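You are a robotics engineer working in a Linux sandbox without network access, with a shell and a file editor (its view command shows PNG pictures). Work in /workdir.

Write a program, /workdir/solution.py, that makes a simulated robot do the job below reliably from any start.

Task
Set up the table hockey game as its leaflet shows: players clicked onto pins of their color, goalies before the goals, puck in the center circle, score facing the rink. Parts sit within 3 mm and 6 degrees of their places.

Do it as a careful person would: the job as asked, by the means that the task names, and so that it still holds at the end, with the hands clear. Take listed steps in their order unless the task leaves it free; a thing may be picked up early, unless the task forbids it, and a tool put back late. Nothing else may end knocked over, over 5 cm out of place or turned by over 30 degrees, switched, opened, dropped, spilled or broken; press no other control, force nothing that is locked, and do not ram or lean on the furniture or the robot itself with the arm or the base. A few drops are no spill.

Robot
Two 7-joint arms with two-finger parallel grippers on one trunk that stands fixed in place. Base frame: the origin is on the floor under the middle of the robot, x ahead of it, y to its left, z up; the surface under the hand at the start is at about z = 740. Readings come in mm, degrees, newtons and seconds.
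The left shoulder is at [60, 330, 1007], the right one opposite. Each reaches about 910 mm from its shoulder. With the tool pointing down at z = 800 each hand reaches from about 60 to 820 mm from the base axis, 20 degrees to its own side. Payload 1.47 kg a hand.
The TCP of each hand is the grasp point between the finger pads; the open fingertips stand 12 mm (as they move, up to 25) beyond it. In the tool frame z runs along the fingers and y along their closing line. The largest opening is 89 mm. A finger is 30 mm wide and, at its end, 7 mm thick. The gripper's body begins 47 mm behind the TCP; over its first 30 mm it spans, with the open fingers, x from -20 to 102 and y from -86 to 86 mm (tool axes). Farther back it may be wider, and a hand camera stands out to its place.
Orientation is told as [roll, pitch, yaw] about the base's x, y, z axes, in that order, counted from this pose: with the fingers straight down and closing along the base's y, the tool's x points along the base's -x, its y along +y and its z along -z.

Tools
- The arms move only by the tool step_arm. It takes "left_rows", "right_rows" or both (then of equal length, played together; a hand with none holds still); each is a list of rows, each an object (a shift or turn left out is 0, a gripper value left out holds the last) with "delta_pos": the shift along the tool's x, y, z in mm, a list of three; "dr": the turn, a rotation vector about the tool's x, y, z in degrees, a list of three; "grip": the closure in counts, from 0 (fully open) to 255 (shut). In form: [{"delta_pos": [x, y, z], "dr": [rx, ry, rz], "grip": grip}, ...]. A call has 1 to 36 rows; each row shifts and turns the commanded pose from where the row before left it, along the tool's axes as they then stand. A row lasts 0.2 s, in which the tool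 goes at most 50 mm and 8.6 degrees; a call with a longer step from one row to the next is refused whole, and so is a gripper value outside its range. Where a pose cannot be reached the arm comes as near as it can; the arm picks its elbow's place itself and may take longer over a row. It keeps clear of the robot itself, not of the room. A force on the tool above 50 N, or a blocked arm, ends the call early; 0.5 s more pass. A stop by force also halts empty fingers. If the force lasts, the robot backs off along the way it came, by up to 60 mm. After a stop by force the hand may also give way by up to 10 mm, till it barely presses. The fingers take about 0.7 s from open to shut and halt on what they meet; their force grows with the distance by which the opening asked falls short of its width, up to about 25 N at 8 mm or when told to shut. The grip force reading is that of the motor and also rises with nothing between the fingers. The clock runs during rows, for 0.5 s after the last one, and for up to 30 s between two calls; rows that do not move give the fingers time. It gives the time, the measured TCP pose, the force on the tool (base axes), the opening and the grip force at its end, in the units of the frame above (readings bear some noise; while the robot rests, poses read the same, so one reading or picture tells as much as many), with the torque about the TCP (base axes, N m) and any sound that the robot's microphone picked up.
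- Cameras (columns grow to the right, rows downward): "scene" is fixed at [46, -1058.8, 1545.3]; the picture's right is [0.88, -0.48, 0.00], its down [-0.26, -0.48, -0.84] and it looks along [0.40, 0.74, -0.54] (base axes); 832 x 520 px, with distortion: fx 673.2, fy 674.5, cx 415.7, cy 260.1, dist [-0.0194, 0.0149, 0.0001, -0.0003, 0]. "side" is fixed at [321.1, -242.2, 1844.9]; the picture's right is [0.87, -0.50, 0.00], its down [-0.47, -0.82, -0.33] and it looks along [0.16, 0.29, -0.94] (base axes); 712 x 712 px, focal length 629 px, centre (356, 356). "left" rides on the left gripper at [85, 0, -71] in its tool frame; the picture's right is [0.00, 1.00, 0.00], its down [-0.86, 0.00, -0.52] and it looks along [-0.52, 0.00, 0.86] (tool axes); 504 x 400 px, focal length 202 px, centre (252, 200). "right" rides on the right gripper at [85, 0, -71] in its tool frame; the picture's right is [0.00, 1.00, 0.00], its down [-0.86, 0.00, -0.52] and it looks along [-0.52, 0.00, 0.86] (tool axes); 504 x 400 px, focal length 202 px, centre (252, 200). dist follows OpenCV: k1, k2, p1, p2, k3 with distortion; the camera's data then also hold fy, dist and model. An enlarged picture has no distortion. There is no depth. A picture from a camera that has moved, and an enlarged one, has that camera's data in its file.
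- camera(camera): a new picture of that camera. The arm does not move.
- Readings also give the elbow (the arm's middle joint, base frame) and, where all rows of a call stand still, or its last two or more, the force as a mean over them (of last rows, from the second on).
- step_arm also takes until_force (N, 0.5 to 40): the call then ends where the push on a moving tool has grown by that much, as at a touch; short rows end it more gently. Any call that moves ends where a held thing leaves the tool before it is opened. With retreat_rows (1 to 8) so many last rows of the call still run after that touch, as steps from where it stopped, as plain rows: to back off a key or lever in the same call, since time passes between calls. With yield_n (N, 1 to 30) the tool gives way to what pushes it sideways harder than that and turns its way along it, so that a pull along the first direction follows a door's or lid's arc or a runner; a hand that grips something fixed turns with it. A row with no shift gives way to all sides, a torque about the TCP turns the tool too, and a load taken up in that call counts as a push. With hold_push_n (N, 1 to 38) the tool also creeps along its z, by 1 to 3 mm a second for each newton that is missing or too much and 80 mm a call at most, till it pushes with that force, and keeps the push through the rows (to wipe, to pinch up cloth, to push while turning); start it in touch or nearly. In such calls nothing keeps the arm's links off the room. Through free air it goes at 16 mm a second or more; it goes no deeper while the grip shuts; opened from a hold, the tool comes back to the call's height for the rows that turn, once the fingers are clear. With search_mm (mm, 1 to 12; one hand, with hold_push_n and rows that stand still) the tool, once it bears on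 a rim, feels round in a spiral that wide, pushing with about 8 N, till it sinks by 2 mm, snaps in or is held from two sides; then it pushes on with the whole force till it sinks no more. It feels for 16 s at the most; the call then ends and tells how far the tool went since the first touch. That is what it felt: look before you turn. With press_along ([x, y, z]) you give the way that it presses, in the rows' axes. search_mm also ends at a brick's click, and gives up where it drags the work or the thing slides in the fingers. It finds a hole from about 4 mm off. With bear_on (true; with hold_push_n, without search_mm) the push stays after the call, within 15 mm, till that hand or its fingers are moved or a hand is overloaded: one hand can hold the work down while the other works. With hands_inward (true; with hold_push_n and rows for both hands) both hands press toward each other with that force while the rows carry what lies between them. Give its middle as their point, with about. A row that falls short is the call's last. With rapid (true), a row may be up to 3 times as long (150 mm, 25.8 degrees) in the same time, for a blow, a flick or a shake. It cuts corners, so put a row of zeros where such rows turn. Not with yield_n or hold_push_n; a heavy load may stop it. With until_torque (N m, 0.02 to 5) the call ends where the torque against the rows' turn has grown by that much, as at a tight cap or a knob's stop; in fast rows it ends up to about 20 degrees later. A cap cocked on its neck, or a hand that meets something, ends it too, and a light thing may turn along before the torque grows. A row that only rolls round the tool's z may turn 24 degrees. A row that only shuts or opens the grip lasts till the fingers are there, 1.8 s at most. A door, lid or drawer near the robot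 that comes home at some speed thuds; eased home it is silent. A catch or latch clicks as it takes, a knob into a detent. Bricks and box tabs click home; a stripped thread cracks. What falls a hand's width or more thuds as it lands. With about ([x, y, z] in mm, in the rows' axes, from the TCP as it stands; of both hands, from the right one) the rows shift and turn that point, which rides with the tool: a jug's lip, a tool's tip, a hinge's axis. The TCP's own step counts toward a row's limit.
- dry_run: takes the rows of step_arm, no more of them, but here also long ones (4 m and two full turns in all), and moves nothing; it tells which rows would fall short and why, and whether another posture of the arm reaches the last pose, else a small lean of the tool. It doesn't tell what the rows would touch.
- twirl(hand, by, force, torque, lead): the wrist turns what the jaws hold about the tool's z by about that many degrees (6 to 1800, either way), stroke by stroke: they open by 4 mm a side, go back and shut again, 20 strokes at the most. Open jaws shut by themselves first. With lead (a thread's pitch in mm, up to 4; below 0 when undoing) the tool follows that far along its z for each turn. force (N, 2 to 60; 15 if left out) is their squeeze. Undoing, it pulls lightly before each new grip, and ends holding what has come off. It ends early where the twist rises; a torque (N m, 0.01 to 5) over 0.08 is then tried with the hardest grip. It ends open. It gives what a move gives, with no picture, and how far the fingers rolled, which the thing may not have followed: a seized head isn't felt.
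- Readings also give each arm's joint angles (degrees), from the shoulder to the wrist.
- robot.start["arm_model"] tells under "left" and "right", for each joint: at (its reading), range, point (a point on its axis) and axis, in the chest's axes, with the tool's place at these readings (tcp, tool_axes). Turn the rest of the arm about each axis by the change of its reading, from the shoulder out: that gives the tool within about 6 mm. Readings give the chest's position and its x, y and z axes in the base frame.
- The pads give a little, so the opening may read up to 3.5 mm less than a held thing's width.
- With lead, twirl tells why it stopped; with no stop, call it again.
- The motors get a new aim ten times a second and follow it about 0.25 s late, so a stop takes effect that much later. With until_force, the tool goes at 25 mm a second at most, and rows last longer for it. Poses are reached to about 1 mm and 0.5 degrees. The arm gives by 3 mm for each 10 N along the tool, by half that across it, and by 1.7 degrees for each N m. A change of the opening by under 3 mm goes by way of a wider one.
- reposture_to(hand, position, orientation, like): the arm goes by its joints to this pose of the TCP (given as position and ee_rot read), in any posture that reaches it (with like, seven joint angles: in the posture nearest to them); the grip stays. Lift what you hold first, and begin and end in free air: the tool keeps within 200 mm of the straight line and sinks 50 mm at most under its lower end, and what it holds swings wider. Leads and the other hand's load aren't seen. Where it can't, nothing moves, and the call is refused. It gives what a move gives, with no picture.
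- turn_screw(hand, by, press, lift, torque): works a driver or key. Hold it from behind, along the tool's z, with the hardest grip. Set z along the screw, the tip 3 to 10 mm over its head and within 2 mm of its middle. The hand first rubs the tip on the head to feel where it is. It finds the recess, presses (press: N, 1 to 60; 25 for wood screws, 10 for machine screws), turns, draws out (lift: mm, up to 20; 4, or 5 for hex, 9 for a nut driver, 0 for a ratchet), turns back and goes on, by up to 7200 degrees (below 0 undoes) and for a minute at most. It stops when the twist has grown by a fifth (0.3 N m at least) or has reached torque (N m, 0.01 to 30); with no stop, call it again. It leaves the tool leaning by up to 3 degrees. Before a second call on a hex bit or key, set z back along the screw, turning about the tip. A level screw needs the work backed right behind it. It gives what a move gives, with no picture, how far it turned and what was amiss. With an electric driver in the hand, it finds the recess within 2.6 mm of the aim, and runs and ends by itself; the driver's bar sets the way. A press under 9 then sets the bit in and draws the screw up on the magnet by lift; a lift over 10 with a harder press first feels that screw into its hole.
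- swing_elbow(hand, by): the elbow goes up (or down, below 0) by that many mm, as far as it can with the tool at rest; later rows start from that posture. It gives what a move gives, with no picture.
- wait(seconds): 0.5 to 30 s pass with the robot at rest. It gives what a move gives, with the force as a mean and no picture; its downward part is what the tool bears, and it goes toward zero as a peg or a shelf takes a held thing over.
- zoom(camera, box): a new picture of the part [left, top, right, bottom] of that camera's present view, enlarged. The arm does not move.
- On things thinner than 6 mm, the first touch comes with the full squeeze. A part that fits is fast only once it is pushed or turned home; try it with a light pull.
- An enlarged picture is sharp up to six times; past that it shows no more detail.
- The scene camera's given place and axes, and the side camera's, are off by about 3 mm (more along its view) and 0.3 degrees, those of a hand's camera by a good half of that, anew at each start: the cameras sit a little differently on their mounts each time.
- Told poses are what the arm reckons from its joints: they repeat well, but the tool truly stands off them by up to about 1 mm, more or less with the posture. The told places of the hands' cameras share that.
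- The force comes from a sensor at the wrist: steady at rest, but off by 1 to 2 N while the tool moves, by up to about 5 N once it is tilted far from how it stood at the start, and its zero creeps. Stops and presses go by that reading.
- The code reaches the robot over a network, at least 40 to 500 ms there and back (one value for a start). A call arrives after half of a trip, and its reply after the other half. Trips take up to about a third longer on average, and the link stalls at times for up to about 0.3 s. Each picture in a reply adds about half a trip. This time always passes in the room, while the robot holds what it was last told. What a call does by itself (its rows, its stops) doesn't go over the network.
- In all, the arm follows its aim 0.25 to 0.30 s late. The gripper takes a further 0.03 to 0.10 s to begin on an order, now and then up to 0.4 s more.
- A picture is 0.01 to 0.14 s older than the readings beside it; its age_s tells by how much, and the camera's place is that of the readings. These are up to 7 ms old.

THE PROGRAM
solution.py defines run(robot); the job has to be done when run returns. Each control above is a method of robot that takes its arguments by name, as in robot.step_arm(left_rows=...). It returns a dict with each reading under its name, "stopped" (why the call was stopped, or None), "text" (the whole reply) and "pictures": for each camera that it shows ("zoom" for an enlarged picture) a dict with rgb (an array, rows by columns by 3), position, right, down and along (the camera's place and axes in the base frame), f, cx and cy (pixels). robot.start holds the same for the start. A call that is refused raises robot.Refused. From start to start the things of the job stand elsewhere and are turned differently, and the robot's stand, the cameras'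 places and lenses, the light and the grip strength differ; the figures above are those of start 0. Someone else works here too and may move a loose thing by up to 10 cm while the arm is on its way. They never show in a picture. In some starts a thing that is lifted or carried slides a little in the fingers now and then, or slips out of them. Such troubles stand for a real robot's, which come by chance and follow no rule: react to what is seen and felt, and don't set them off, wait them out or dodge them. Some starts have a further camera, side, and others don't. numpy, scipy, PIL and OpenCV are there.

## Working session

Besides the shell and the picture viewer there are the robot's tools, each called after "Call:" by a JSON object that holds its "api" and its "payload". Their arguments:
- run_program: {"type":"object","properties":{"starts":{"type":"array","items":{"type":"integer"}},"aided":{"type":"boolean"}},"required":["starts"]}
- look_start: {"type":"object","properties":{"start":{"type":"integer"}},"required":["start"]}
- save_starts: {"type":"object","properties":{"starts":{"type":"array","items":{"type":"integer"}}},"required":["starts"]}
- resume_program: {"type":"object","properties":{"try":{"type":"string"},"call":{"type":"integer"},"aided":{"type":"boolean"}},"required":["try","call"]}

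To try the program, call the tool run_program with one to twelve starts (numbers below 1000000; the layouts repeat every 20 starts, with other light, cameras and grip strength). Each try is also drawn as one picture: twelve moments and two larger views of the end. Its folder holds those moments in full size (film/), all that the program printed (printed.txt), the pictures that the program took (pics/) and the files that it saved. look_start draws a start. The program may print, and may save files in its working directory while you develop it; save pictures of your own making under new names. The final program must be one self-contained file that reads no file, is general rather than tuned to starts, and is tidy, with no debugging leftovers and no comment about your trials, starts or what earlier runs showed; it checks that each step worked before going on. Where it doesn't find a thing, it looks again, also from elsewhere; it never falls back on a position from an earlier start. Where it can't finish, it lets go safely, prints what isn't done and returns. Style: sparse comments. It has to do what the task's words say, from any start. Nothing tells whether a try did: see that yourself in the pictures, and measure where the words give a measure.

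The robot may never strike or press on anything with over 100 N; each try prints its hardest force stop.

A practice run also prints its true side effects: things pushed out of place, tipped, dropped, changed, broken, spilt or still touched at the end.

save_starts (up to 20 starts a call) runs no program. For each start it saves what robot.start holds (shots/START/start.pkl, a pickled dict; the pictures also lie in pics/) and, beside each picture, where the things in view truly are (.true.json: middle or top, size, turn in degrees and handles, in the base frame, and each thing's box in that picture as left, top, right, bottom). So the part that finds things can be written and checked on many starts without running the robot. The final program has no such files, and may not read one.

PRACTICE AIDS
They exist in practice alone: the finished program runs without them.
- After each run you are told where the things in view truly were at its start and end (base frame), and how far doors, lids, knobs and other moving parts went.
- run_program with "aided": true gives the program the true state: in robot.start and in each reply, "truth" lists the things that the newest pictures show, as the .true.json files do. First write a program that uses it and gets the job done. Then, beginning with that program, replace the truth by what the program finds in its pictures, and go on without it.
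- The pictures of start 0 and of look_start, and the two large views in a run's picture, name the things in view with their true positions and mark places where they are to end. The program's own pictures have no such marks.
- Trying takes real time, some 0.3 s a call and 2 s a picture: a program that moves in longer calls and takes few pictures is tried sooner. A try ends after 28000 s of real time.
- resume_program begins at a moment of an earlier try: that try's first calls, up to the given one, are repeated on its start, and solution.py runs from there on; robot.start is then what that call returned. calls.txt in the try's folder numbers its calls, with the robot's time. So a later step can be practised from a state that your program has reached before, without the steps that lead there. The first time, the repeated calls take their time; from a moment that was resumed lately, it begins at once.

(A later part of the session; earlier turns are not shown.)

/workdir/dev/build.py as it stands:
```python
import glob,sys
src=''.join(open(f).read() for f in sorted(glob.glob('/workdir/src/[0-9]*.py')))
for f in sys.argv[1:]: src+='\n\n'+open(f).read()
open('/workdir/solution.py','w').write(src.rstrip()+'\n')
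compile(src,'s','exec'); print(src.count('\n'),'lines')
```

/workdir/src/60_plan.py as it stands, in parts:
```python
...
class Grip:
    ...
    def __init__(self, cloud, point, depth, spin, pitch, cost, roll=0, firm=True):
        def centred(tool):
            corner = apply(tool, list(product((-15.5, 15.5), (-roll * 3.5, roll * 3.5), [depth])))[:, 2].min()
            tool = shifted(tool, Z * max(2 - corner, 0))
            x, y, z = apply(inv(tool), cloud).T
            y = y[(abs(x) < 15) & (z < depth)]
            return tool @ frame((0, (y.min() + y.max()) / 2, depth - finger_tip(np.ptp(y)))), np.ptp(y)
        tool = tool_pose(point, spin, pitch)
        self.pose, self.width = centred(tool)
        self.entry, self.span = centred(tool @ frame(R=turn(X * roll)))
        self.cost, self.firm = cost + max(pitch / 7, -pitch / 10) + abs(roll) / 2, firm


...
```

```bash
cd /workdir && cat src/70_job.py
```

```text
# ---------------------------------------------------------------- the job

# x and y from the rink's centre and the tool's yaw, for the left hand; the right one's are mirrored
CALIBRATION = [(-30, 70, 260, 90), (-40, 60, 140, 260), (-20, 40, 120, 180), (-40, 70, 140, 90)]
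SURVEY = [(-90, 40, 90), (90, 100, 90), (-90, 190, 90), (120, 250, 90), (-90, 340, 90), (120, 400, 90),
          (60, 500, 90), (150, 400, 260), (-70, 400, 260)]


class Setback(Exception):
    """Something did not go as planned; the things about a point have to be looked at anew."""

    def __init__(self, why, point):
        super().__init__(why)
        self.point = point


def calibrate(rink, views, camera):
    """Fits the rink's pose together with the camera's mount; the white ice gives the colour cast."""
    def misses(x):
        camera.mount = x[6:]
        for view in views:
            view.align()
        T = nudged(rink, x[:6])
        return np.concatenate([((v.project(apply(T, p)) - uv) * n).sum(1) for v, (p, uv, n, _) in seen])
    ice = apply(rink, grid(np.arange(-170, 171, 10), np.arange(-85, 86, 10), [FLOOR]).reshape(-1, 3))
    camera.tint = np.median(np.concatenate([sample(np.dstack(v.chroma()), v.project(ice[v.sees(ice)]))
                                            for v in views]), 0)
    x, prior = np.zeros(12), np.r_[9, 9, 0.3, 0.01, 0.01, 2, 1.5, 1.5, 4, 0.2, 0.2, 0.2]
    for reach in (7, 4, 2, 1.2, 1):
        seen = [(v, e) for v in views if (e := v.edges(RINK.model, nudged(rink, x[:6]), reach))]
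        x = solve(misses, 0.2 * np.concatenate([e[3] for _, e in seen]), x, prior, 0.6 * reach)
        misses(x)
    return nudged(rink, x[:6])


class Job:
    def __init__(self, robot):
        self.arms = [Arm(robot, side) for side in ('right', 'left')]
        self.scene = None
        self.steps = []

    # ------------------------------------------------------------ getting about

    def travel(self, arm, goal, opening=None):
        if arm is not self.arms[0]:
            self.park()
            self.arms.reverse()
        solids = hand_solids(max(opening or 0, arm.opening))
        if arm.load:
            kind = arm.load.kind
            solids.append((BOX, 'none', apply(arm.held, kind.middle), arm.held[:3, :3] @ kind.hull.axes[0]))
        return arm.move(*Room(self.scene, arm.load).route(arm, goal, Model(solids, 50)), opening=opening)

    def park(self):
        arm = self.arms[0]
        self.travel(arm, arm.home)
        if abs(arm.joints[2]) > 15:
            arm.repose(arm.home)

    def rise(self, arm, by, speed=120, **options):
        """Goes straight up as far as the reach allows, and then inward."""
        return arm.move(arm.at_height(arm.aim, arm.aim[2, 3] + min(by, 45)), arm.at_height(arm.aim, arm.aim[2, 3] + by),
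                        speed=speed, **options)

    # ------------------------------------------------------------ looking

    def find_rink(self):
        arm, views = self.arms[0], []
        for x, y in ((450, -200), (450, 0), (350, 150), (600, -400)):
            arm.move(tool_pose((x, y, HIGH), -90))
            views.append(arm.zoom((0, 0, 504, 400)))
            for guess in seek(RINK.model, RINK.stand, views, (500, 0), 350, 360, 5)[:1] if len(views) > 1 else ():
                score, rink = recognise((RINK,), guess, views)
                if score > RINK.mark:
                    return rink.pose

    def overview(self, arm, x, y, yaw):
        arm.move(arm.at_height(arm.aim, HIGH), arm.at_height(tool_pose((x, y, HIGH), yaw), HIGH))
        return [arm.zoom((0, 0, 252, 200)), arm.zoom((252, 0, 504, 200))]

    def survey(self, arm, shift=0):
        x0, y0 = self.scene.rink.pose[:2, 3]
        self.travel(arm, arm.at_height(tool_pose((x0, y0, HIGH), 90 * arm.sign), HIGH), 89)
        return [view for x, y, yaw in SURVEY
                for view in self.overview(arm, x0 + x + shift, y0 + (y - shift) * arm.sign, yaw * arm.sign)]

    def begin(self):
        for arm in self.arms:
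            arm.move(arm.at_height(arm.aim, 1080), tool_pose((300, 400 * arm.sign, 1080), 90 * arm.sign), opening=89)
            arm.repose(arm.home)
        rink = self.find_rink()
        if rink is None:
            return False
        self.scene, views = Scene(rink), []
        for arm in list(self.arms):
            close = []
            for x, y, z, yaw in CALIBRATION:
                pose = tool_pose(rink[:3, 3] + (x, y * arm.sign, z), yaw * arm.sign)
                self.travel(arm, arm.at_height(pose, pose[2, 3]))
                close.append(arm.look([arm.pose[:3, 3] + 30 * arm.pose[:3, 0] - Z * (z - FLOOR)], most=1.4))
            rink = self.scene.rink.pose = calibrate(rink, close, arm.camera)
            views += self.survey(arm)
        self.scene.find(views, rink[:3, 3], 510)
        self.steps = leaflet_steps(rink)
        return True

    def look_about(self, point):
        """Brings the things about a point up to date."""
        arm = min(self.arms, key=lambda a: norm(a.shoulder - point))
        x, y = np.clip(point[0], FRONT + 100, 900), point[1]
        self.travel(arm, arm.at_height(tool_pose((x, y, HIGH), 90 * arm.sign), HIGH), 89)
        views = [view for dx, dy, yaw in ((-70, 10, 90), (70, 70, 90), (0, -40, 260))
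                 for view in self.overview(arm, x + dx, y + dy * arm.sign, yaw * arm.sign)]
        self.scene.refresh(views, point, 160)

    def search(self, shift):
        self.scene.refresh([view for arm in list(self.arms) for view in self.survey(arm, shift)],
                           self.scene.rink.pose[:3, 3], 560)

    def confirm(self, move):
        """Looks at the part from close by; tells whether the plan still holds."""
        arm, thing = move.arm, move.thing
        tool = thing.pose @ move.grip.entry
        if arm.drift() > 30:
            self.park()
        if not self.travel(arm, arm.at_height(tool, tool[2, 3] + 70), move.openings[0]):
            raise Setback(f'the arm did not get to the {thing.kind.name}', thing.middle())
        view = arm.look(thing.cloud(), 15)
        score, seen = recognise(lookalikes(thing.kind), thing.pose, [view], self.scene.blockers(thing))
        if score < thing.kind.mark:
            self.scene.things.remove(thing)
            raise Setback(f'the {thing.kind.name} is not where it was', thing.middle())
        change = offset(seen.pose, thing.pose)
        same = seen.kind is thing.kind and norm(change[:3]) < 3 and norm(change[3:]) < 8
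        thing.kind, thing.pose = seen.kind, seen.pose
        return same

    def measure_load(self, arm, view):
        """Finds how the part sits in the hand."""
        kind, pose = arm.load.kind, view.tool @ arm.held
        pivot = tool_pose(view.tool[:3, 3], heading(view.tool[:3, 1]) - 90)
        prior = (2, 1, 0.4, 2, 3, 8) if kind in FIGURES else (2, 0.3, 0.4, 0.3, 3, 0.5 * bool(kind.turns))
        others = self.scene.blockers(Thing(kind, pose), arm.load)
        _, pose = match(kind.model, [shifted(pose, y * pivot[:3, 1]) for y in (0, -1.5, 1.5, -3, 3)], [view], others=others)
        pose, share = fit(kind.model, pose, [view], prior, others=others, pivot=pivot)
        arm.held = inv(view.tool) @ pose

    def measure_rink(self, view, point, part):
        """How the rink about a point is displaced in a view; half of that is taken as its true shift."""
        scene = self.scene
        others = [(thing.kind.model, thing.pose) for thing in scene.things + [part] if thing.place or thing is part]
        rink, _ = fit(RINK.model, scene.rink.pose, [view], (2, 2, 0.4, 0, 0, 0.2), (3.5, 1.5, 0.8), others, frame(point))
        change = rink @ inv(scene.rink.pose)
        half = nudged(scene.rink.pose, offset(rink, scene.rink.pose) * (0.5, 0.5, 0, 0, 0, 0.5)) @ inv(scene.rink.pose)
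        for item in [scene.rink, *(thing for thing in scene.things if thing.place), *sum(self.steps, [])]:
            item.pose = half @ item.pose
        return change

    # ------------------------------------------------------------ handling

    def take(self, move):
        arm, thing, grip = move.arm, move.thing, move.grip
        tool = thing.pose @ grip.entry
        arm.move(shifted(tool, 45 * unit(Z - tool[2, 1] * tool[:3, 1])), speed=120, opening=move.openings[0])
        if arm.move(tool, speed=25, until_force=4):
            arm.grip(0)
            if -7.5 < arm.opening - grip.width < 5 and arm.opening > 2:
                arm.load, arm.held, arm.width, thing.place = thing, inv(grip.pose), arm.opening, None
                self.rise(arm, 45, 60)
                return self.check_hold(arm)
            arm.grip(move.openings[0])
        self.rise(arm, 70)
        raise Setback(f'the {thing.kind.name} could not be gripped', thing.middle())

    def check_hold(self, arm):
        if arm.opening < arm.width - 4:
            thing, arm.load = arm.load, None
            self.scene.things.remove(thing)
            self.look_about(arm.pose[:3, 3])
            raise SystemExit(f'the {thing.kind.name} slipped out')

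    def seat(self, arm, place, tool):
        """Lowers the part till it sits; tells whether it does."""
        def push(force, aside=0):
            arm.move(shifted(arm.aim, aside + Z * (tool[2, 3] - 8 - arm.aim[2, 3])), speed=15, until_force=force)

        def short():
            return arm.pose[2, 3] - tool[2, 3]
        arm.clicked = False
        arm.move(shifted(tool, Z * ((place.depth or 0) + 4)), speed=40)
        unloaded, searched = arm.force, False
        push(12 if place.depth else 3)
        if not place.depth:
            return short() < 4
        for _ in range(3):
            if arm.clicked if place.kind in FIGURES else short() < 2.5:
                return True
            if short() < place.depth - 2.5:
                push(18, np.clip(0.2 * (arm.force - unloaded), -1.5, 1.5) * (1, 1, 0))
            elif not searched:
                searched = True
                arm.play([{}] * 4, hold_push_n=15, search_mm=4, press_along=(-arm.aim[2, :3]).tolist())
        return False

    def put(self, move):
        """Brings the part to a place and lets go of it there; tells whether it could."""
        arm, thing, place, kind = move.arm, move.thing, move.place, move.thing.kind
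        target, turned = move.target, inv(place.pose) @ move.target
        for attempt in range(3):
            arrived = self.travel(arm, shifted(target, Z * ((place.depth or 0) + 16)) @ inv(arm.held))
            self.check_hold(arm)
            if not arrived:
                break
            view = arm.look(np.r_[apply(arm.pose @ arm.held, kind.cloud), [target[:3, 3]]], 25, 2.2)
            self.measure_load(arm, view)
            if place.depth is not None:
                target = place.pose @ turned
                target = self.measure_rink(view, target[:3, 3], Thing(kind, view.tool @ arm.held)) @ target
            if self.seat(arm, place, target @ inv(arm.held)):
                arm.grip(move.openings[1])
                arm.load, thing.pose = None, place.pose @ turned
                self.rise(arm, 70)
                return True
            arm.move(shifted(arm.aim, Z * ((place.depth or 0) + 8)), speed=60)
        arm.failures.append(target @ inv(arm.held))
        return False

    def verify(self, move):
        """Looks whether the part stands where it was put."""
        arm, thing, kind = move.arm, move.thing, move.thing.kind
        view = arm.look(thing.cloud(), 20)
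        pose, share = fit(kind.model, thing.pose, [view], (3, 3, 0.3, 0.3, 0.3, 6 * bool(kind.turns)),
                          others=self.scene.blockers(thing))
        if share < 0.5 * kind.mark:
            raise Setback(f'the {kind.name} does not stand where it was put', thing.middle())
        if move.place.depth is not None and (arm.clicked or kind not in FIGURES):
            miss = offset(pose, self.measure_rink(view, pose[:3, 3], thing) @ thing.pose)
            if norm(miss[:2]) < (4 if move.place.depth else 2.2) and abs(miss[5]) < 4.5:
                thing.place = move.place
                return
        thing.pose = pose

    def carry_out(self, move):
        self.take(move)
        for way in chain([move], islice(Planner(self.scene, self.arms, move.thing).ways_out(move.arm), 3)):
            if self.put(way):
                return self.verify(way)
        raise SystemExit('cannot put down')

    # ------------------------------------------------------------ the steps

    def open_places(self, step):
        return [place for place in step if all(thing.place is not place for thing in self.scene.things)]

    def work_on(self, step):
        """Fills the places of one step of the leaflet; tells whether that worked."""
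        searches = 0
        for _ in range(8 + 3 * len(step)):
            places = self.open_places(step)
            if not places:
                return True
            things = [thing for thing in self.scene.all(*{place.kind for place in places}) if not thing.place]
            move = next_move(self.scene, self.arms, things, places) if things else NO_MOVE
            try:
                if move.arm and self.confirm(move):
                    self.carry_out(move)
                elif not move.arm:
                    searches += 1
                    if searches > 2:
                        return False
                    self.search(40 if searches == 1 else -40)
            except Setback as setback:
                print(f'Looking again: {setback}.')
                if move.arm:
                    move.arm.failures.append(move.thing.pose @ move.grip.entry)
                self.look_about(setback.point)
        return False


def run(robot):
    job = Job(robot)
    if not job.begin():
        print('Not done: the rink was not found.')
        return
    all(map(job.work_on, job.steps))
    job.park()
    left = [place.kind.name for step in job.steps for place in job.open_places(step)]
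    print('Not done: ' + ', '.join(left) if left else 'The game is set up.')
```

```bash
cd /workdir && cat src/40_arm.py src/50_scene.py
```

```text
# ---------------------------------------------------------------- arms

DOWN = np.diag([-1.0, 1.0, -1.0])
SIDES = {'left': 1, 'right': -1}


def tool_pose(position, yaw, pitch=0.0):
    return frame(position, turn(Z * yaw) @ turn(Y * pitch) @ DOWN)


def swing_and_twist(T):
    axis = np.cross(Z, -T[:3, 2])
    swing = unit(axis) * math.degrees(math.atan2(norm(axis), -T[2, 2]))
    return swing, heading((turn(-swing) @ T[:3, :3] @ DOWN)[:, 0])


def cross(a, b):
    return np.array([a[1] * b[2] - a[2] * b[1], a[2] * b[0] - a[0] * b[2], a[0] * b[1] - a[1] * b[0]])


class Arm:
    def __init__(self, robot, side):
        self.robot, self.side, self.sign = robot, side, SIDES[side]
        self.shoulder = np.array([60, 330 * self.sign, 1007.0])
        self.camera = Camera()
        self.read(robot.start)
        self.aim, self.clicked, self.failures = self.pose, False, []
        self.load = self.held = None  # the part in the hand, and its pose in the tool's frame
        self.home = tool_pose((210, 590 * self.sign, 1080), -120 * self.sign)

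    def read(self, reply):
        def value(name):
            return reply[f'{self.side}_{name}']
        self.pose = frame(value('position'), Rotation.from_euler('xyz', value('ee_rot'), degrees=True).as_matrix() @ DOWN)
        self.joints, self.opening = np.array(value('joint angles')), value('grip_width')
        self.force = np.array(value('contact_force'))
        return reply

    def posture(self, T):
        """The joint angles with the elbow straight up, and the wrist's distance from the shoulder."""
        upper, fore = 297.67, 351.16
        z = T[:3, 2]
        flange = T[:3, 3] - self.shoulder - 246.8 * z
        out = flange * (1, 1, 0)
        out = unit(out - z * (out @ z))
        for _ in range(6):
            wrist = flange - 76 * out
            span, azimuth = math.hypot(*wrist), math.atan2(wrist[1], wrist[0])
            bend = math.acos(max(-1, min(1, (span ** 2 - upper ** 2 - fore ** 2) / (2 * upper * fore))))
            j2 = (math.atan2(math.hypot(*wrist[:2]), wrist[2]) - 0.1773
                  - math.atan2(fore * math.sin(bend), upper + fore * math.cos(bend)))
            j4 = bend + 0.3998
            level = np.array([math.cos(azimuth), math.sin(azimuth), 0])
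            forearm, across = level * math.sin(j2 + j4) + Z * math.cos(j2 + j4), cross(Z, level)
            hinge = unit(cross(forearm, z))
            hinge *= math.copysign(1, hinge @ across)
            out = unit(out + cross(z, hinge))
        j5 = math.atan2(cross(across, hinge) @ forearm, across @ hinge)
        j6 = math.atan2(cross(forearm, z) @ hinge, forearm @ z)
        j7 = math.atan2(cross(out, T[:3, 0]) @ z, out @ T[:3, 0])
        s = -self.sign
        return np.degrees([s * azimuth, j2, 0, j4, s * j5, j6, s * j7]), span

    def slack(self, T):
        """How far inside the arm's reach a pose lies; below 0 it is outside."""
        joints, span = self.posture(T)
        other = norm((apply(T, [(0, 0, 0), (0, 0, -250)]) - self.shoulder * (1, -1, 1))[:, :2], axis=1).min()
        return min(642 - span, span - 140, other - 270, 3 * (165 - abs(joints[6])), 3 * (65 - abs(joints[4])))

    def at_height(self, T, z):
        """The pose at another height, drawn toward the shoulder as far as the reach demands."""
        T = shifted(T, Z * (z - T[2, 3]))
        while self.posture(T)[1] > 640 and norm((self.shoulder - T[:3, 3])[:2]) > 100:
            T = shifted(T, 4 * unit((self.shoulder - T[:3, 3]) * (1, 1, 0)))
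        return T

    def bearing(self, T):
        return heading(T[:3, 3] - self.shoulder)

    def between(self, A, B, shares):
        """Poses on the straight way from A to B, turning the way round that the last joint allows."""
        (swing_a, twist_a), (swing_b, twist_b) = swing_and_twist(A), swing_and_twist(B)
        roll = self.bearing(B) - self.bearing(A) + self.sign * (self.posture(B)[0][6] - self.posture(A)[0][6])
        roll += wrap(twist_b - twist_a - roll)
        return [frame(A[:3, 3] + s * (B - A)[:3, 3], turn(swing_a + s * (swing_b - swing_a))
                      @ turn(Z * (twist_a + s * roll)) @ DOWN) for s in shares]

    def rows(self, poses, speed):
        rows, last = [], self.aim
        for pose in poses:
            probe = [last] + self.between(last, pose, np.arange(1, 9) / 8)
            need = 8 * max(max(norm(d[:3]) / speed, norm(d[3:]) / 42) for d in map(offset, probe, probe[1:]))
            count = math.ceil(need * 5 * 1.3 + 0.01)
            t = np.arange(1, count + 1) / count
            for T in self.between(last, pose, 0.4 * t + 0.6 * t * t * (3 - 2 * t)):
                step = inv(last) @ T
                rows.append({'delta_pos': step[:3, 3].tolist(), 'dr': turn_of(step[:3, :3]).tolist()})
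                last = T
        return rows

    def play(self, rows, **options):
        reply = self.read(self.robot.step_arm(**{f'{self.side}_rows': rows}, **options))
        for sound in re.findall(r'snap|click|pop', ' '.join(re.findall(r'heard:.*', reply['text']))):
            self.clicked = sound != 'pop'
        if reply['stopped'] or 'commanded pose' in reply['text']:
            self.aim = self.pose
        return not reply['stopped']

    def move(self, *poses, speed=240, opening=None, **options):
        """Goes through the poses; tells whether the last was reached."""
        for way in (poses, poses[-1:]):
            rows = self.rows(way, speed)
            if opening is not None:
                rows[0]['grip'] = self.counts(opening)
            if not all(self.play(rows[i:i + 36], **options) for i in range(0, len(rows), 36)):
                return False
            miss = offset(self.pose, way[-1])
            self.aim = nudged(way[-1], miss * (0.5 if norm(miss) < 2 else 1))
            if norm(miss) < 3 or options:
                return True
        return False

    @staticmethod
    def counts(opening):
        return int(np.interp(opening, [0, 8, 18.9, 36.7, 54.1, 72.1, 88.7], [255, 230, 200, 150, 100, 50, 0]))

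    def grip(self, opening):
        self.play([{'grip': self.counts(opening)}])

    def drift(self):
        """How far the wrist's joints have wandered from where the plans expect them."""
        return abs(self.joints - self.posture(self.pose)[0])[[4, 6]].max()

    def repose(self, T):
        angles = Rotation.from_matrix(T[:3, :3] @ DOWN).as_euler('xyz', degrees=True)
        self.read(self.robot.reposture_to(hand=self.side, position=T[:3, 3].tolist(), orientation=angles.tolist(),
                                          like=self.posture(T)[0].tolist()))
        self.aim = self.pose

    def zoom(self, corners):
        picture = self.robot.zoom(camera=self.side, box=[round(c) for c in corners])['pictures']['zoom']
        return View(picture, self.camera, self.pose, Model(hand_solids(self.opening), 50))

    def look(self, points, margin=0, most=3):
        """A picture enlarged about some points in the room, with a margin in mm."""
        size, local = np.array([504, 400]), apply(inv(self.pose @ LENS), points)
        depth = np.maximum(local[:, 2:], 20)
        low, high = [pick(size / 2 + 201.5 * (local[:, :2] + s * margin) / depth, 0) for s, pick in ((-1, np.min), (1, np.max))]
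        half = size / 2 * np.clip(max((high - low) / size), 1 / most, 1)
        middle = np.clip((low + high) / 2, half, size - half)
        return self.zoom([*(middle - half), *(middle + half)])
# ---------------------------------------------------------------- the things on the table

class Kind:
    """A sort of thing. It is sought on a grid of that cell through that many degrees, and counts as
    seen from that score on; tries are the turns that look alike from above, floor is where it stands."""

    def __init__(self, name, solids, cell, turns, tries=(0,), mark=0.3, floor=0):
        self.name, self.cell, self.turns, self.tries, self.mark = name, cell, turns, tries, mark
        self.model = Model(solids, 0.7 * cell)
        self.cloud = self.model.cloud(1.6 * cell)
        self.stand = upright(0, 0, TABLE + floor)
        low, high = self.cloud.min(0), self.cloud.max(0)
        self.middle, self.hull = (low + high) / 2, Model(box('none', low, high), 50)
        self.radius = norm(self.cloud[:, :2], axis=1).max()


RINK = Kind('rink', rink_solids(), 4, 360, (0, 180), 0.2)
RINK.cloud = RINK.cloud[RINK.cloud[:, 2] > FLOOR + 1]
LEAFLET = Kind('leaflet', rod('white', (0, 0, 0), (147, 0, 268), (1.5, 210), BOX), 7, 360, mark=0.6)
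WALL = Kind('wall', box('none', (0, -900, 0), (10, 900, 600)), 12, 0)
GLASS = Kind('glass', disc('white', 0, 0, 0, 166, 47.5), 3, 0, mark=0.2)
POST_HOLDER = Kind('post holder', box('wood', (-49, -21.5, 0), (49, 21.5, 26)), 3, 180, mark=0.33)
SCREEN_HOLDER = Kind('screen holder', box('wood', (-70, -42.5, 0), (70, 42.5, 17)), 3, 180, mark=0.4)
GOAL = Kind('goal', goal_solids(), 2.5, 360, (0, 180), 0.25)
SKATER, GOALIE = ({team: Kind(f'{team} {role}', figure_solids(team, role == 'goalie'), 2.5, 360, range(0, 360, 24))
                   for team in TEAMS} for role in ('skater', 'goalie'))
PUCK = Kind('puck', disc('black', 0, 0, 0, 10, 11), 2, 0, mark=0.55)
SCREEN = Kind('end screen', screen_solids(), 2.5, 180, mark=0.2, floor=5)
POST = Kind('post', post_solids(), 2, 0, floor=5)
BOARD = Kind('scoreboard', board_solids(), 3, 180, (0, 180), 0.4)
FIGURES = (*SKATER.values(), *GOALIE.values())
PARTS = (GOAL, *FIGURES, PUCK, SCREEN, POST, BOARD)
DOUBT = {LEAFLET: 7, GLASS: 5}  # extra room kept from things that are only roughly known
FRONT = 195  # where the robot's own stand ends
HIGH = TABLE + 310  # at this height the hand clears everything
# kinds that are sought together, and how many such things there are
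STOCK = {(LEAFLET,): 2, (SCREEN_HOLDER,): 1, (SCREEN,): 2, (POST_HOLDER,): 1, (POST,): 2, (GOAL,): 2,
         **{(SKATER[team], GOALIE[team]): 6 for team in TEAMS}, (BOARD,): 1, (PUCK,): 1, (GLASS,): 1}
HELD_BY = {POST: POST_HOLDER, SCREEN: SCREEN_HOLDER}
SEATS = {POST: [(-28, 0, 5), (28, 0, 5)], SCREEN: [(0, -25, 5), (0, 25, 5)]}


class Thing:
    def __init__(self, kind, pose):
        self.kind, self.pose, self.place = kind, pose, None

    def middle(self):
        return apply(self.pose, self.kind.middle)

    def cloud(self):
        return apply(self.pose, self.kind.cloud)

    def gap(self, other):
        return cKDTree(other.cloud()).query(self.cloud(), distance_upper_bound=200)[0].min()

    def best_views(self, views):
        """The nearest views that show it."""
        cloud = self.cloud()[::11]
        shares = {view: view.sees(cloud).mean() for view in views}
        return sorted((v for v in views if shares[v] > 0.1),
                      key=lambda v: norm(v.eye - self.middle()) / shares[v])[:4 + int(self.kind.radius / 25)]


def lookalikes(kind):
    return next(kinds for kinds in STOCK if kind in kinds)


def recognise(kinds, guess, views, others=()):
    """The kind and pose near a guess that agree best with the views: score, thing."""
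    views, found = Thing(kinds[0], guess).best_views(views), [(0, 0, None)]
    for kind in kinds if views else ():
        tries = [match(kind.model, [guess @ upright(0, 0, 0, yaw)], views, kind.cell, kind.cell) for yaw in kind.tries]
        for _, pose in sorted(tries, key=lambda t: -t[0])[:3]:
            pose, share = fit(kind.model, pose, views, (3, 3, 0.1, 0, 0, 10 * bool(kind.turns)),
                              np.array([1.5, 0.7, 0.35]) * kind.cell, others)
            score, evidence = agreement(kind.model, pose, views, others)
            found.append((evidence + 1e3, min(score, share + 0.1), Thing(kind, pose)))
    return max(found, key=lambda f: f[0])[1:]


class Scene:
    def __init__(self, rink):
        self.rink = Thing(RINK, rink)
        self.things = [self.rink]
        self.ground = list(apply(rink, list(product((-210, 210), (-125, 125), [0]))))

    def all(self, *kinds):
        return [thing for thing in self.things if thing.kind in kinds]

    def on_table(self, points):
        """Whether the points lie within the area where things have been seen to stand."""
        return (Delaunay(np.array(self.ground)[:, :2]).find_simplex(points[:, :2]) >= 0).all()

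    def blockers(self, thing, but=None):
        """The things that may hide a part of it."""
        return [(other.kind.model, other.pose) for other in self.things
                if other not in (thing, but) and other.kind not in (GLASS, WALL) and other.gap(thing) < 30]

    def guesses(self, kind, views, centre, radius):
        if kind in HELD_BY:
            return [holder.pose @ frame(seat) for holder in self.all(HELD_BY[kind]) for seat in SEATS[kind]]
        radius += 0.8 * kind.radius * (kind in (LEAFLET, GLASS))
        return seek(kind.model, kind.stand, views, centre, radius, kind.turns, kind.cell)

    def vacant(self, kind):
        """A test of whether such a thing could stand at a pose, among the things that are known."""
        others = [t for t in self.things if HELD_BY.get(kind) is not t.kind and HELD_BY.get(t.kind) is not kind]
        taken = cKDTree(np.concatenate([t.cloud()[:, :2] for t in others]))
        wall = min([t.pose[0, 3] for t in self.all(WALL)], default=np.inf)

        def test(pose):
            thing = Thing(kind, pose)
            return (FRONT < thing.middle()[0] < wall
                    and (abs(apply(inv(self.rink.pose), thing.middle())[:2]) > (210, 125)).any()
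                    and np.mean(taken.query(thing.cloud()[::7, :2])[0] < 6) < 0.3)
        return test

    def find(self, views, centre, radius):
        """Adds the things that are still lacking and show in the views."""
        for kinds, count in STOCK.items():
            def lacking():
                return len(self.all(*kinds)) < count

            def take(score, thing, mark):
                if thing and score > mark and lacking() and self.vacant(thing.kind)(thing.pose):
                    self.things.append(thing)
                    self.ground += [thing.middle()] * (thing.kind not in DOUBT)
                    return True
            doubtful, vacant = [], self.vacant(kinds[0])
            for guess in self.guesses(kinds[0], views, centre, radius) if lacking() else ():
                if vacant(guess):
                    found = recognise(kinds, guess, views, self.blockers(Thing(kinds[0], guess)))
                    if take(*found, kinds[0].mark + 0.15):
                        vacant = self.vacant(kinds[0])
                    else:
                        doubtful.append(found)
                if len(doubtful) > 10 or not lacking():
                    break
            for found in sorted(doubtful, key=lambda f: -f[0]):
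                take(*found, kinds[0].mark)
            if self.all(LEAFLET) and not self.all(WALL):
                # nothing is seen behind the leaflet's stand, so that counts as a wall
                self.things.append(Thing(WALL, upright(max(t.pose[0, 3] for t in self.all(LEAFLET)) + 200, 0, TABLE)))

    def refresh(self, views, centre, radius):
        """Corrects or drops the things about a point as the views show them, and seeks what lacks."""
        for thing in self.all(*PARTS, *HELD_BY.values()):
            if norm((thing.middle() - centre)[:2]) < radius and any(v.sees(thing.cloud()).mean() > 0.8 for v in views):
                score, seen = recognise((thing.kind,), thing.pose, views, self.blockers(thing))
                if score < (0.3 if thing.place else 0.8) * thing.kind.mark:
                    self.things.remove(thing)
                elif not thing.place:
                    thing.pose = seen.pose
        self.find(views, centre, radius)
```

```bash
cd /workdir && sed -i 's#max(pitch / 7, -pitch / 10)#max(pitch / 10, -pitch / 7)#' src/60_plan.py && cat dev/hook.py dev/sum.py && python3 dev/build.py dev/hook.py && wc -l solution.py && nproc
```

```text
import pickle,time,traceback,sys
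np.set_printoptions(precision=1,suppress=True,linewidth=200)
def show(T): return f'{T[:3,3].round(1)} yaw {heading(T[:3,0]):.1f} lean {lean(T):.1f}'
LOG={'views':[],'fits':[],'truth':[],'scenes':[]}
TR=open('trace.txt','w'); NCALL=[0]; NOW=[0]; JOB=[None]
def tr(*a): print(f'{NCALL[0]:4d} {NOW[0]:6.1f}',*a,file=TR,flush=True)
def caller(k=2): return sys._getframe(k).f_code.co_name
class Spy:
    def __init__(s,r): s.r=r; s.start=r.start; s.Refused=r.Refused
    def __getattr__(s,n):
        f=getattr(s.r,n)
        def g(**k):
            r=f(**k); NCALL[0]+=1; NOW[0]=r.get('t',NOW[0])
            odd=[l for l in r['text'].split('\n') if not re.match(r'(t:|left_|right_|chest|(left|right) joints allow)',l) and l.strip()]
            if n!='zoom' and (odd or n!='step_arm'):
                a=JOB[0].arms[0].side
                tr('   ',n,{x:y for x,y in k.items() if 'rows' not in x and x not in('like','position','orientation','press_along')},r.get(a+'_position'),r.get(a+'_contact_force'),r.get(a+'_grip_width'),' / '.join(odd).replace('the force on the tool changed by as much as was asked; the commanded pose now lies on the row\'s line, as far along as the tool','FORCE')[:260])
            if r.get('truth'): LOG['truth'].append((NCALL[0],len(LOG['views']),r['truth']))
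            return r
        return g
_zoom=Arm.zoom
def zoom(self,corners):
    v=_zoom(self,corners); v.n=len(LOG['views'])
    LOG['views'].append(dict(png=cv2.imencode('.png',v.rgb.astype('u1'))[1],position=v.told[:3,3],right=v.told[:3,0],down=v.told[:3,1],along=v.told[:3,2],f=v.f,cx=v.middle[0]+.5,cy=v.middle[1]+.5,tool=v.tool,side=self.side,w=self.opening,call=NCALL[0],by=[f.name for f in traceback.extract_stack()[-5:-1]]))
    LOG[self.side]=self.camera.__dict__
    return v
Arm.zoom=zoom
def name_of(model): return next((k.name for k in (RINK,*PARTS) if k.model is model),'?')
_fit=fit
def fit(model,pose,views,prior,reaches=(3,1.5,.8),others=(),pivot=None):
    r=_fit(model,pose,views,prior,reaches,others,pivot); c=caller()
    if c!='recognise':
        P=frame(pose[:3,3]) if pivot is None else pivot; d=offset(inv(P)@r[0]@inv(pose)@P,np.eye(4))
        tr('  fit',c,name_of(model),'v',views[0].n,d,f'{r[1]:.2f}'); LOG['fits'].append((c,name_of(model),views[0].n,pose,r[0],r[1]))
    return r
_rec=recognise
def recognise(kinds,guess,views,others=()):
    r=_rec(kinds,guess,views,others); c=caller()
    if c!='find' and (c!='refresh' or r[0]<.4):
        tr('  rec',c,r[1] and r[1].kind.name,'v',views[0].n,r[1] and offset(r[1].pose,guess)[[0,1,5]],f'{r[0]:.2f}')
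        if r[1]: LOG['fits'].append((c,r[1].kind.name,views[0].n,guess,r[1].pose,r[0]))
    return r
_nm=next_move
def next_move(*a):
    t0=time.process_time(); m=_nm(*a)
    if m.arm:
        G=m.grip.entry; tr('MOVE',m.thing.kind.name,m.arm.side,f'cost {m.cost:.1f} from',show(m.thing.pose),'to',show(m.target),'depth',m.place.depth,'grip',G[:3,3],f'spin {heading(G[:3,1])-90:.0f} tilt {180-lean(G):.0f} w {m.grip.width:.1f}',m.openings,f'{time.process_time()-t0:.0f}s')
    else: tr('NO MOVE')
    return m
def spy(cls,n,after):
    f=getattr(cls,n)
    def g(self,*a,**k):
        t0=time.process_time(); r=f(self,*a,**k); after(self,r,time.process_time()-t0,*a); return r
    setattr(cls,n,g)
def _found(s,r,dt,*a):
    LOG['scenes'].append((NCALL[0],[(t.kind.name,t.pose) for t in s.things])); LOG['rink']=s.rink.pose
    tr('FOUND',len(s.things),'lacking',[k[0].name for k,c in STOCK.items() if len(s.all(*k))<c],f'{dt:.0f}s')
spy(Scene,'find',_found)
spy(Arm,'grip',lambda s,r,dt,o:o==0 and tr('  width',s.opening,'J',s.joints.round().astype(int),f'drift {s.drift():.0f}'))
spy(Job,'seat',lambda s,r,dt,arm,place,tool:tr('  seat',r,offset(arm.pose,tool)[:3],arm.opening))
_sb=Setback.__init__
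def _init(s,why,*a): _sb(s,why,*a); tr('SETBACK',why,a)
Setback.__init__=_init
_ji=Job.__init__
def _jinit(s,r): JOB[0]=s; _ji(s,r)
Job.__init__=_jinit
_run=run
def run(robot):
    try: _run(Spy(robot))
    except SystemExit as e: print('EXIT',e)
    finally:
        pickle.dump(LOG,open('out.pkl','wb')); tr('END',f'cpu {time.process_time():.0f}s')
import re,sys
for r in sys.argv[1:]:
    print('==',r); line=''
    for l in open(f'/workdir/runs/{r}/trace.txt'):
        n=l[:4].strip(); t=l[12:].strip(); f=lambda s:re.sub(r'\s+',' ',re.sub(r'\[ +','[',s))
        if t.startswith('MOVE'):
            m=re.match(r'MOVE (.*) (left|right) cost (\S+).*depth (\S+).*spin (\S+) tilt (\S+)',t); print(line); line=f"{n} {m[1].replace('purple ','p').replace('orange ','o')[:6]} {m[2][0]} c{m[3]} t{m[6]}{'*'*(m[4]=='None')}"
        elif t.startswith('rec confirm'): line+=' see'+f(t[t.index('['):]) if '[' in t else ' seeNone'
        elif t.startswith('width'): line+=' w'+t.split()[1]+' d'+t.split()[-1]
        elif t.startswith('fit measure_load'): line+=' H'+f(t[t.index('['):])
        elif t.startswith('fit measure_rink'): v=t[t.index('[')+1:].split(); line+=f' R({v[0]},{v[1]})'
        elif t.startswith('fit verify'): v=t[t.index('[')+1:].replace(']',' ').split(); line+=f' V({v[0]},{v[1]},{v[5]}) {v[6]}'
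        elif 'search_mm' in t: m=re.search(r'touch: (\[.*?\])',t); line+=' SEARCH'+(m[1] if m else '')
        elif "'until_force': 18" in t: line+=' PRESS'
        elif t.startswith('seat'): line+=' ok' if 'True' in t else ' NOSEAT'+f(t[10:])
        elif t.startswith(('SETBACK','NO MOVE','FOUND','END')): line+=' '+t[:60]
        elif t.startswith(('step_arm','reposture')) and 'FORCE' not in t and int(n)>5: line+=' !'+(t[t.rindex(']')+6:][:90] if t[0]=='s' else 'repose')
    print(line)
1452 lines
1452 solution.py
2
```

```bash
cd /workdir && cat src/10_geom.py src/20_solids.py src/25_models.py
```

```text
"""Sets up the table hockey game in the order of its leaflet.

Parts are found in the hand cameras' pictures by fitting the outlines of small solid models.
Lengths are in mm, angles in degrees, poses are 4x4 matrices in the base frame.
"""
import math
import re
from collections import namedtuple
from functools import cache
from itertools import chain, islice, product

import cv2
import numpy as np
from scipy import ndimage
from scipy.optimize import linear_sum_assignment
from scipy.spatial import Delaunay, cKDTree
from scipy.spatial.transform import Rotation

TABLE = 740.0
X, Y, Z = np.eye(3)
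inv = np.linalg.inv
norm = np.linalg.norm


# ---------------------------------------------------------------- geometry

def unit(v):
    return v / (norm(v, axis=-1, keepdims=True) + 1e-12)


def wrap(angle):
    return (angle + 180) % 360 - 180


def turn(vector):
    return Rotation.from_rotvec(vector, degrees=True).as_matrix()


def turn_of(R):
    return Rotation.from_matrix(R).as_rotvec(degrees=True)


def frame(position=(0, 0, 0), R=np.eye(3)):
    T = np.eye(4)
    T[:3, :3], T[:3, 3] = R, position
    return T


def upright(x, y, z, yaw=0.0):
    return frame((x, y, z), turn(Z * yaw))


def shifted(T, shift):
    return frame(T[:3, 3] + shift, T[:3, :3])


def nudged(T, step):
    """Shifts a pose by step[:3] and turns it about its own origin by step[3:]."""
    return frame(T[:3, 3] + step[:3], turn(step[3:]) @ T[:3, :3])


def offset(A, B):
    return np.r_[A[:3, 3] - B[:3, 3], turn_of(A[:3, :3] @ B[:3, :3].T)]


def apply(T, points):
    return np.asarray(points, float) @ T[:3, :3].T + T[:3, 3]


def heading(v):
    return math.degrees(math.atan2(v[1], v[0]))


def lean(T):
    return math.degrees(math.acos(np.clip(T[2, 2], -1, 1)))


def grid(*axes):
    return np.stack(np.meshgrid(*axes, indexing='ij'), -1)


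# ---------------------------------------------------------------- solid models

BALL, ROD, BOX = range(3)


def ball(paint, centre, radii):
    return [(BALL, paint, np.array(centre, float), np.diag(np.ones(3) * radii))]


def box(paint, low, high):
    low, high = np.array(low, float), np.array(high, float)
    return [(BOX, paint, (low + high) / 2, np.diag(abs(high - low) / 2))]


def rod(paint, a, b, radii, shape=ROD):
    a, b = np.array(a, float), np.array(b, float)
    along = unit(b - a)
    u = unit(np.cross(Y if abs(along[1]) < 0.9 else Z, along))
    ru, rv = np.ones(2) * radii
    return [(shape, paint, (a + b) / 2, np.c_[u * ru, np.cross(along, u) * rv, (b - a) / 2])]


def disc(paint, x, y, low, high, radius):
    return rod(paint, (x, y, low), (x, y, high), radius)


def limb(paint, joints, radius):
    return sum([ball(paint, p, radius) for p in joints]
               + [rod(paint, a, b, radius) for a, b in zip(joints, joints[1:])], [])


class Model:
    """A body made of stretched unit balls, rods and boxes, each with its paint."""

    def __init__(self, solids, step=1.5):
        self.shape, self.paint, self.centre, self.axes = map(np.array, zip(*solids))
        self.to_unit = inv(self.axes)
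        seeds = []
        for i, (shape, size) in enumerate(zip(self.shape, norm(self.axes, axis=1))):
            def spread(length):
                n = int(np.clip(length / step, 2, 48))
                return (np.arange(n) + 0.5) / n * 2 - 1
            ring = np.pi * spread(2 * np.pi * size[0])
            if shape == BALL:
                seeds += [(i, 1, math.cos(a), math.sin(a), 0, 0, 0, 0) for a in ring]
            elif shape == ROD:
                for end in (-1, 1) if size[2] > 0.2 else (1,):
                    seeds += [(i, 0, math.cos(a), math.sin(a), end, -math.sin(a), math.cos(a), 0) for a in ring]
                    seeds += [(i, 2, end, 0, h, 0, 0, 1) for h in spread(2 * size[2]) if size[2] > 0.2]
            else:
                for k, a, b in product(range(3), (-1, 1), (-1, 1)):
                    seeds += [(i, 0, *np.roll((h, a, b), k), *np.roll(X, k)) for h in spread(2 * size[k])
                              if size[k] > 0.6]
        seeds = np.array(seeds)
        self.owner, self.sort = seeds[:, :2].T.astype(int)
        self.seed, self.tangent = seeds[:, 2:5], seeds[:, 5:]

    def cast(self, eye, rays):
        """Distance to the first solid along each ray, and its index (-1 for none)."""
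        depth = np.full((len(self.shape), len(rays)), np.inf, np.float32)
        origins = np.einsum('kij,kj->ki', self.to_unit, eye - self.centre)[..., None]
        with np.errstate(all='ignore'):
            for shape in set(self.shape):
                k = self.shape == shape
                o, d = origins[k], self.to_unit[k] @ rays.T
                n = (3, 2, 0)[shape]
                near, far = 0.0, np.inf
                if n:
                    a, b = (d[:, :n] ** 2).sum(1), (d[:, :n] * o[:, :n]).sum(1)
                    root = np.sqrt(b * b - a * ((o[:, :n] ** 2).sum(1) - 1))
                    near, far = (-b - root) / a, (-b + root) / a
                for j in range(n, 3):
                    mid, half = -o[:, j] / d[:, j], 1 / abs(d[:, j])
                    near, far = np.maximum(near, mid - half), np.minimum(far, mid + half)
                depth[k] = np.where((near < far) & (near > 0), near, np.inf)
        first = depth.min(0)
        return first, np.where(np.isfinite(first), depth.argmin(0), -1)

    def outline(self, eye):
        """Points where one paint ends as seen from the eye: point, outward normal, paint, paint beyond."""
        i, point, tangent = self.owner, self.seed.copy(), self.tangent.copy()
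        e = np.einsum('kij,kj->ki', self.to_unit, eye - self.centre)[i]
        k = self.sort == 1
        far = np.maximum(norm(e[k], axis=1, keepdims=True), 1.001)
        u = unit(np.cross(e[k], (0.31, 0.95, 0.04)))
        v = np.cross(unit(e[k]), u)
        c, s = point[k, :1], point[k, 1:2]
        point[k] = e[k] / far ** 2 + np.sqrt(1 - far ** -2) * (c * u + s * v)
        tangent[k] = c * v - s * u
        k = self.sort == 2
        a = np.arctan2(e[k, 1], e[k, 0]) + point[k, 0] * np.arccos(1 / np.maximum(norm(e[k, :2], axis=1), 1))
        point[k, 0], point[k, 1] = np.cos(a), np.sin(a)
        point = self.centre[i] + np.einsum('nij,nj->ni', self.axes[i], point)
        normal = unit(np.cross(np.einsum('nij,nj->ni', self.axes[i], tangent), point - eye))
        depth, hit = self.cast(eye, unit(np.r_[point - 0.25 * normal, point + 0.25 * normal] - eye))
        depth, hit = depth.reshape(2, -1), hit.reshape(2, -1)
        flip = hit[0] != i
        own, other = np.where(flip, hit[::-1], hit)
        paint = np.r_[self.paint, ['']]
        keep = (own == i) & (paint[other] != paint[i]) & \
               (np.where(flip, depth[0], depth[1]) > norm(point - eye, axis=1) - 1.5)
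        normal[flip] *= -1
        return point[keep], normal[keep], paint[i[keep]]

    def cloud(self, step):
        """Points on the surface, about a step apart."""
        clouds = []
        for shape, centre, axes in zip(self.shape, self.centre, self.axes):
            u = grid(*[np.linspace(-1, 1, 2 + int(2 * s / step)) for s in norm(axes, axis=0)]).reshape(-1, 3)
            u = u[abs(u).max(1) == 1]
            n = (3, 2, 1)[shape]
            u[:, :n] /= np.maximum(norm(u[:, :n], axis=1, keepdims=True), 1)
            clouds.append(centre + u @ axes.T)
        return np.concatenate(clouds)

    def distance(self, points):
        """How far each point is from the boxes round the solids; below 0 inside."""
        size = norm(self.axes, axis=1)[..., None]
        out = (abs(self.to_unit @ (points.T - self.centre[..., None])) - 1) * size
        return (norm(np.maximum(out, 0), axis=1) + np.minimum(out.max(1), 0)).min(0)


FLOOR, BOARDS = 16.0, 40.0
PINS = [(126, 0), (92, 58), (92, -58), (43, 0), (-34, 74), (-34, -74)]  # orange; purple is mirrored
TEAMS = {'purple': -1, 'orange': 1}
GOAL_LINE, SLOT, HOLE = 155, 201, (40, 116)


def rink_solids():
    solids = []
    for team, s in TEAMS.items():
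        solids += box('wood', (-210, s * 107, 0), (210, s * 125, BOARDS))
        solids += box('wood', (s * 192, -125, 0), (s * 210, 125, BOARDS))
        solids += box('blue', (s * 64 - 0.65, -107, FLOOR), (s * 64 + 0.65, 107, FLOOR + 0.05))
        solids += box('red', (-0.75, s * 25, FLOOR), (0.75, s * 107, FLOOR + 0.05))
        solids += box('red', (s * GOAL_LINE - 0.3, -95, FLOOR), (s * GOAL_LINE + 0.3, 95, FLOOR + 0.05))
        solids += box('black', (s * SLOT - 2.1, -55.2, BOARDS), (s * SLOT + 2.1, 55.2, BOARDS + 0.05))
        solids += disc('black', s * HOLE[0], HOLE[1], BOARDS, BOARDS + 0.05, 5.2)
        for x, y in PINS:
            solids += disc(team, s * x, y, FLOOR, FLOOR + 0.05, 8.9) + disc('none', s * x, y, FLOOR, FLOOR + 8, 1.5)
        for t in (-1, 1):
            solids += disc('none', s * GOAL_LINE, t * 30, FLOOR, FLOOR + 8, 1.5)
            solids += rod('none', (s * 162, t * 115, 20), (s * 200, t * 77, 20), (19.9, 8), BOX)
    return solids + box('none', (-192, -107, 0), (192, 107, FLOOR)) + disc('blue', 0, 0, FLOOR, FLOOR + 0.05, 3.8)


def figure_solids(team, goalie):
    trim = 'white' if team == 'orange' else 'green'
    solids = (disc(team, 0, 0, 0, 11.6, 10.6) + ball(team, (0, 0, 40.7), (8.7, 6.9, 9.9))
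              + ball('wood', (0, -0.8, 54.9), 6.2) + ball(team, (0, 0.1, 58.6), (7.1, 7.1, 5))
              + ball('white', (0, -6.9, 53), 2.65) + disc(trim, 0, 0, 33.5, 33.8, (8.25, 6.5))
              + limb(team, [(8.45, 0.4, 45.6), (10.5, -2, 38.2), (3.1, -7.7, 33.2)], 3)
              + limb(team, [(-8.45, 0.4, 45.6), (-10.5, -2, 38.2), (-2.9, -7.8, 39.2)], 3)
              + rod('wood', (-3.8, -8.8, 41.2), (8.2, -14.6, 3.3), (0.85, 1.15), BOX)
              + rod('wood', (8.2, -14.6, 3.3), (16.3, -15.6, 2.8), (0.5, 1.3), BOX))
    for s, ankle in ((1, (5.9, 3.3, 12.5)), (-1, (-6.1, -2.8, 13))):
        solids += ball('wood', (s * 6.1, 0.2, 62.6), (2.25, 1.5, 2.5))
        if goalie:
            solids += ball('white', (s * 12.4, -5.8, 35.6), (4.2, 3.5, 5))
            solids += box('white', (s * 1.1, -6, 12.5), (s * 9.5, 4, 31))
        else:
            solids += limb('black', [(s * 4.35, 1.6, 31.3), (s * 4.85, -1.75, 23.9)], 3.7)
            solids += limb(trim, [(s * 4.85, -1.75, 23.9), ankle], 2.55)
    return solids


def goal_solids():
    half = [(0, 30, 5), (0, 30, 31), (0, 28.65, 34.15), (0, 25.5, 35.5)]
    solids = limb('red', half + [(x, -y, z) for x, y, z in half[::-1]], 2.7) + box('red', (-29, -31.5, 0), (-26, 31.5, 3))
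    for y in (-30, 30):
        solids += disc('red', 0, y, 0, 11, 4.7) + box('red', (-29, y - 1.5, 0), (0, y + 1.5, 3))
    for y in (-30, -10, 10, 30):
        solids += rod('none', (-3, y, 35), (-16, y, 31), 0.2) + rod('none', (-16, y, 31), (-28, y, 3), 0.2)
    return solids


def board_solids():
    return box('black', (-60, -11, 0), (60, 11, 46)) + sum(
        (rod('yellow', (x, -11, 17.6), (x, -11.1, 17.6), (8.9, 12.1)) for x in (-29, 29)), [])


def screen_solids():
    return box('blue', (-55, -3, 60), (55, 3, 66)) + box('steel', (-54, -2, 0), (54, 2, 60))


def post_solids():
    return disc('steel', 0, 0, 0, 99.7, 5) + disc('white', 0, 0, 99.7, 100, 5)


def finger_tip(opening):
    """How far the fingertips stand beyond the TCP."""
    return math.sqrt(55 ** 2 - (opening / 2 - 8.9) ** 2) - 30


def hand_solids(opening):
    y, tip = opening / 2, finger_tip(opening)
    solids = (box('none', (-22, -53, -50), (22, 53, -90)) + box('none', (-38, -53, -90), (38, 53, -150))
              + box('none', (-57, -30, -85), (0, 30, -125)) + box('none', (-52, -52, -150), (52, 52, -300))
              + box('none', (75, -13, -72), (111, 13, -103)) + box('none', (30, -13, -95), (90, 13, -130)))
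    for s in (-1, 1):
        solids += box('none', (-15.5, s * y, tip), (15.5, s * (y + 7), tip - 50))
        solids += box('none', (-11, s * y, tip - 10), (11, s * (y + 14), tip - 50))
        solids += rod('none', (0, s * (y + 12), tip - 44), (0, s * (0.7 * y + 45), tip - 77), (17, 9), BOX)
        solids += box('none', (-12, s * 40, tip - 72), (12, s * (0.7 * y + 53), tip - 95))
    return solids
```

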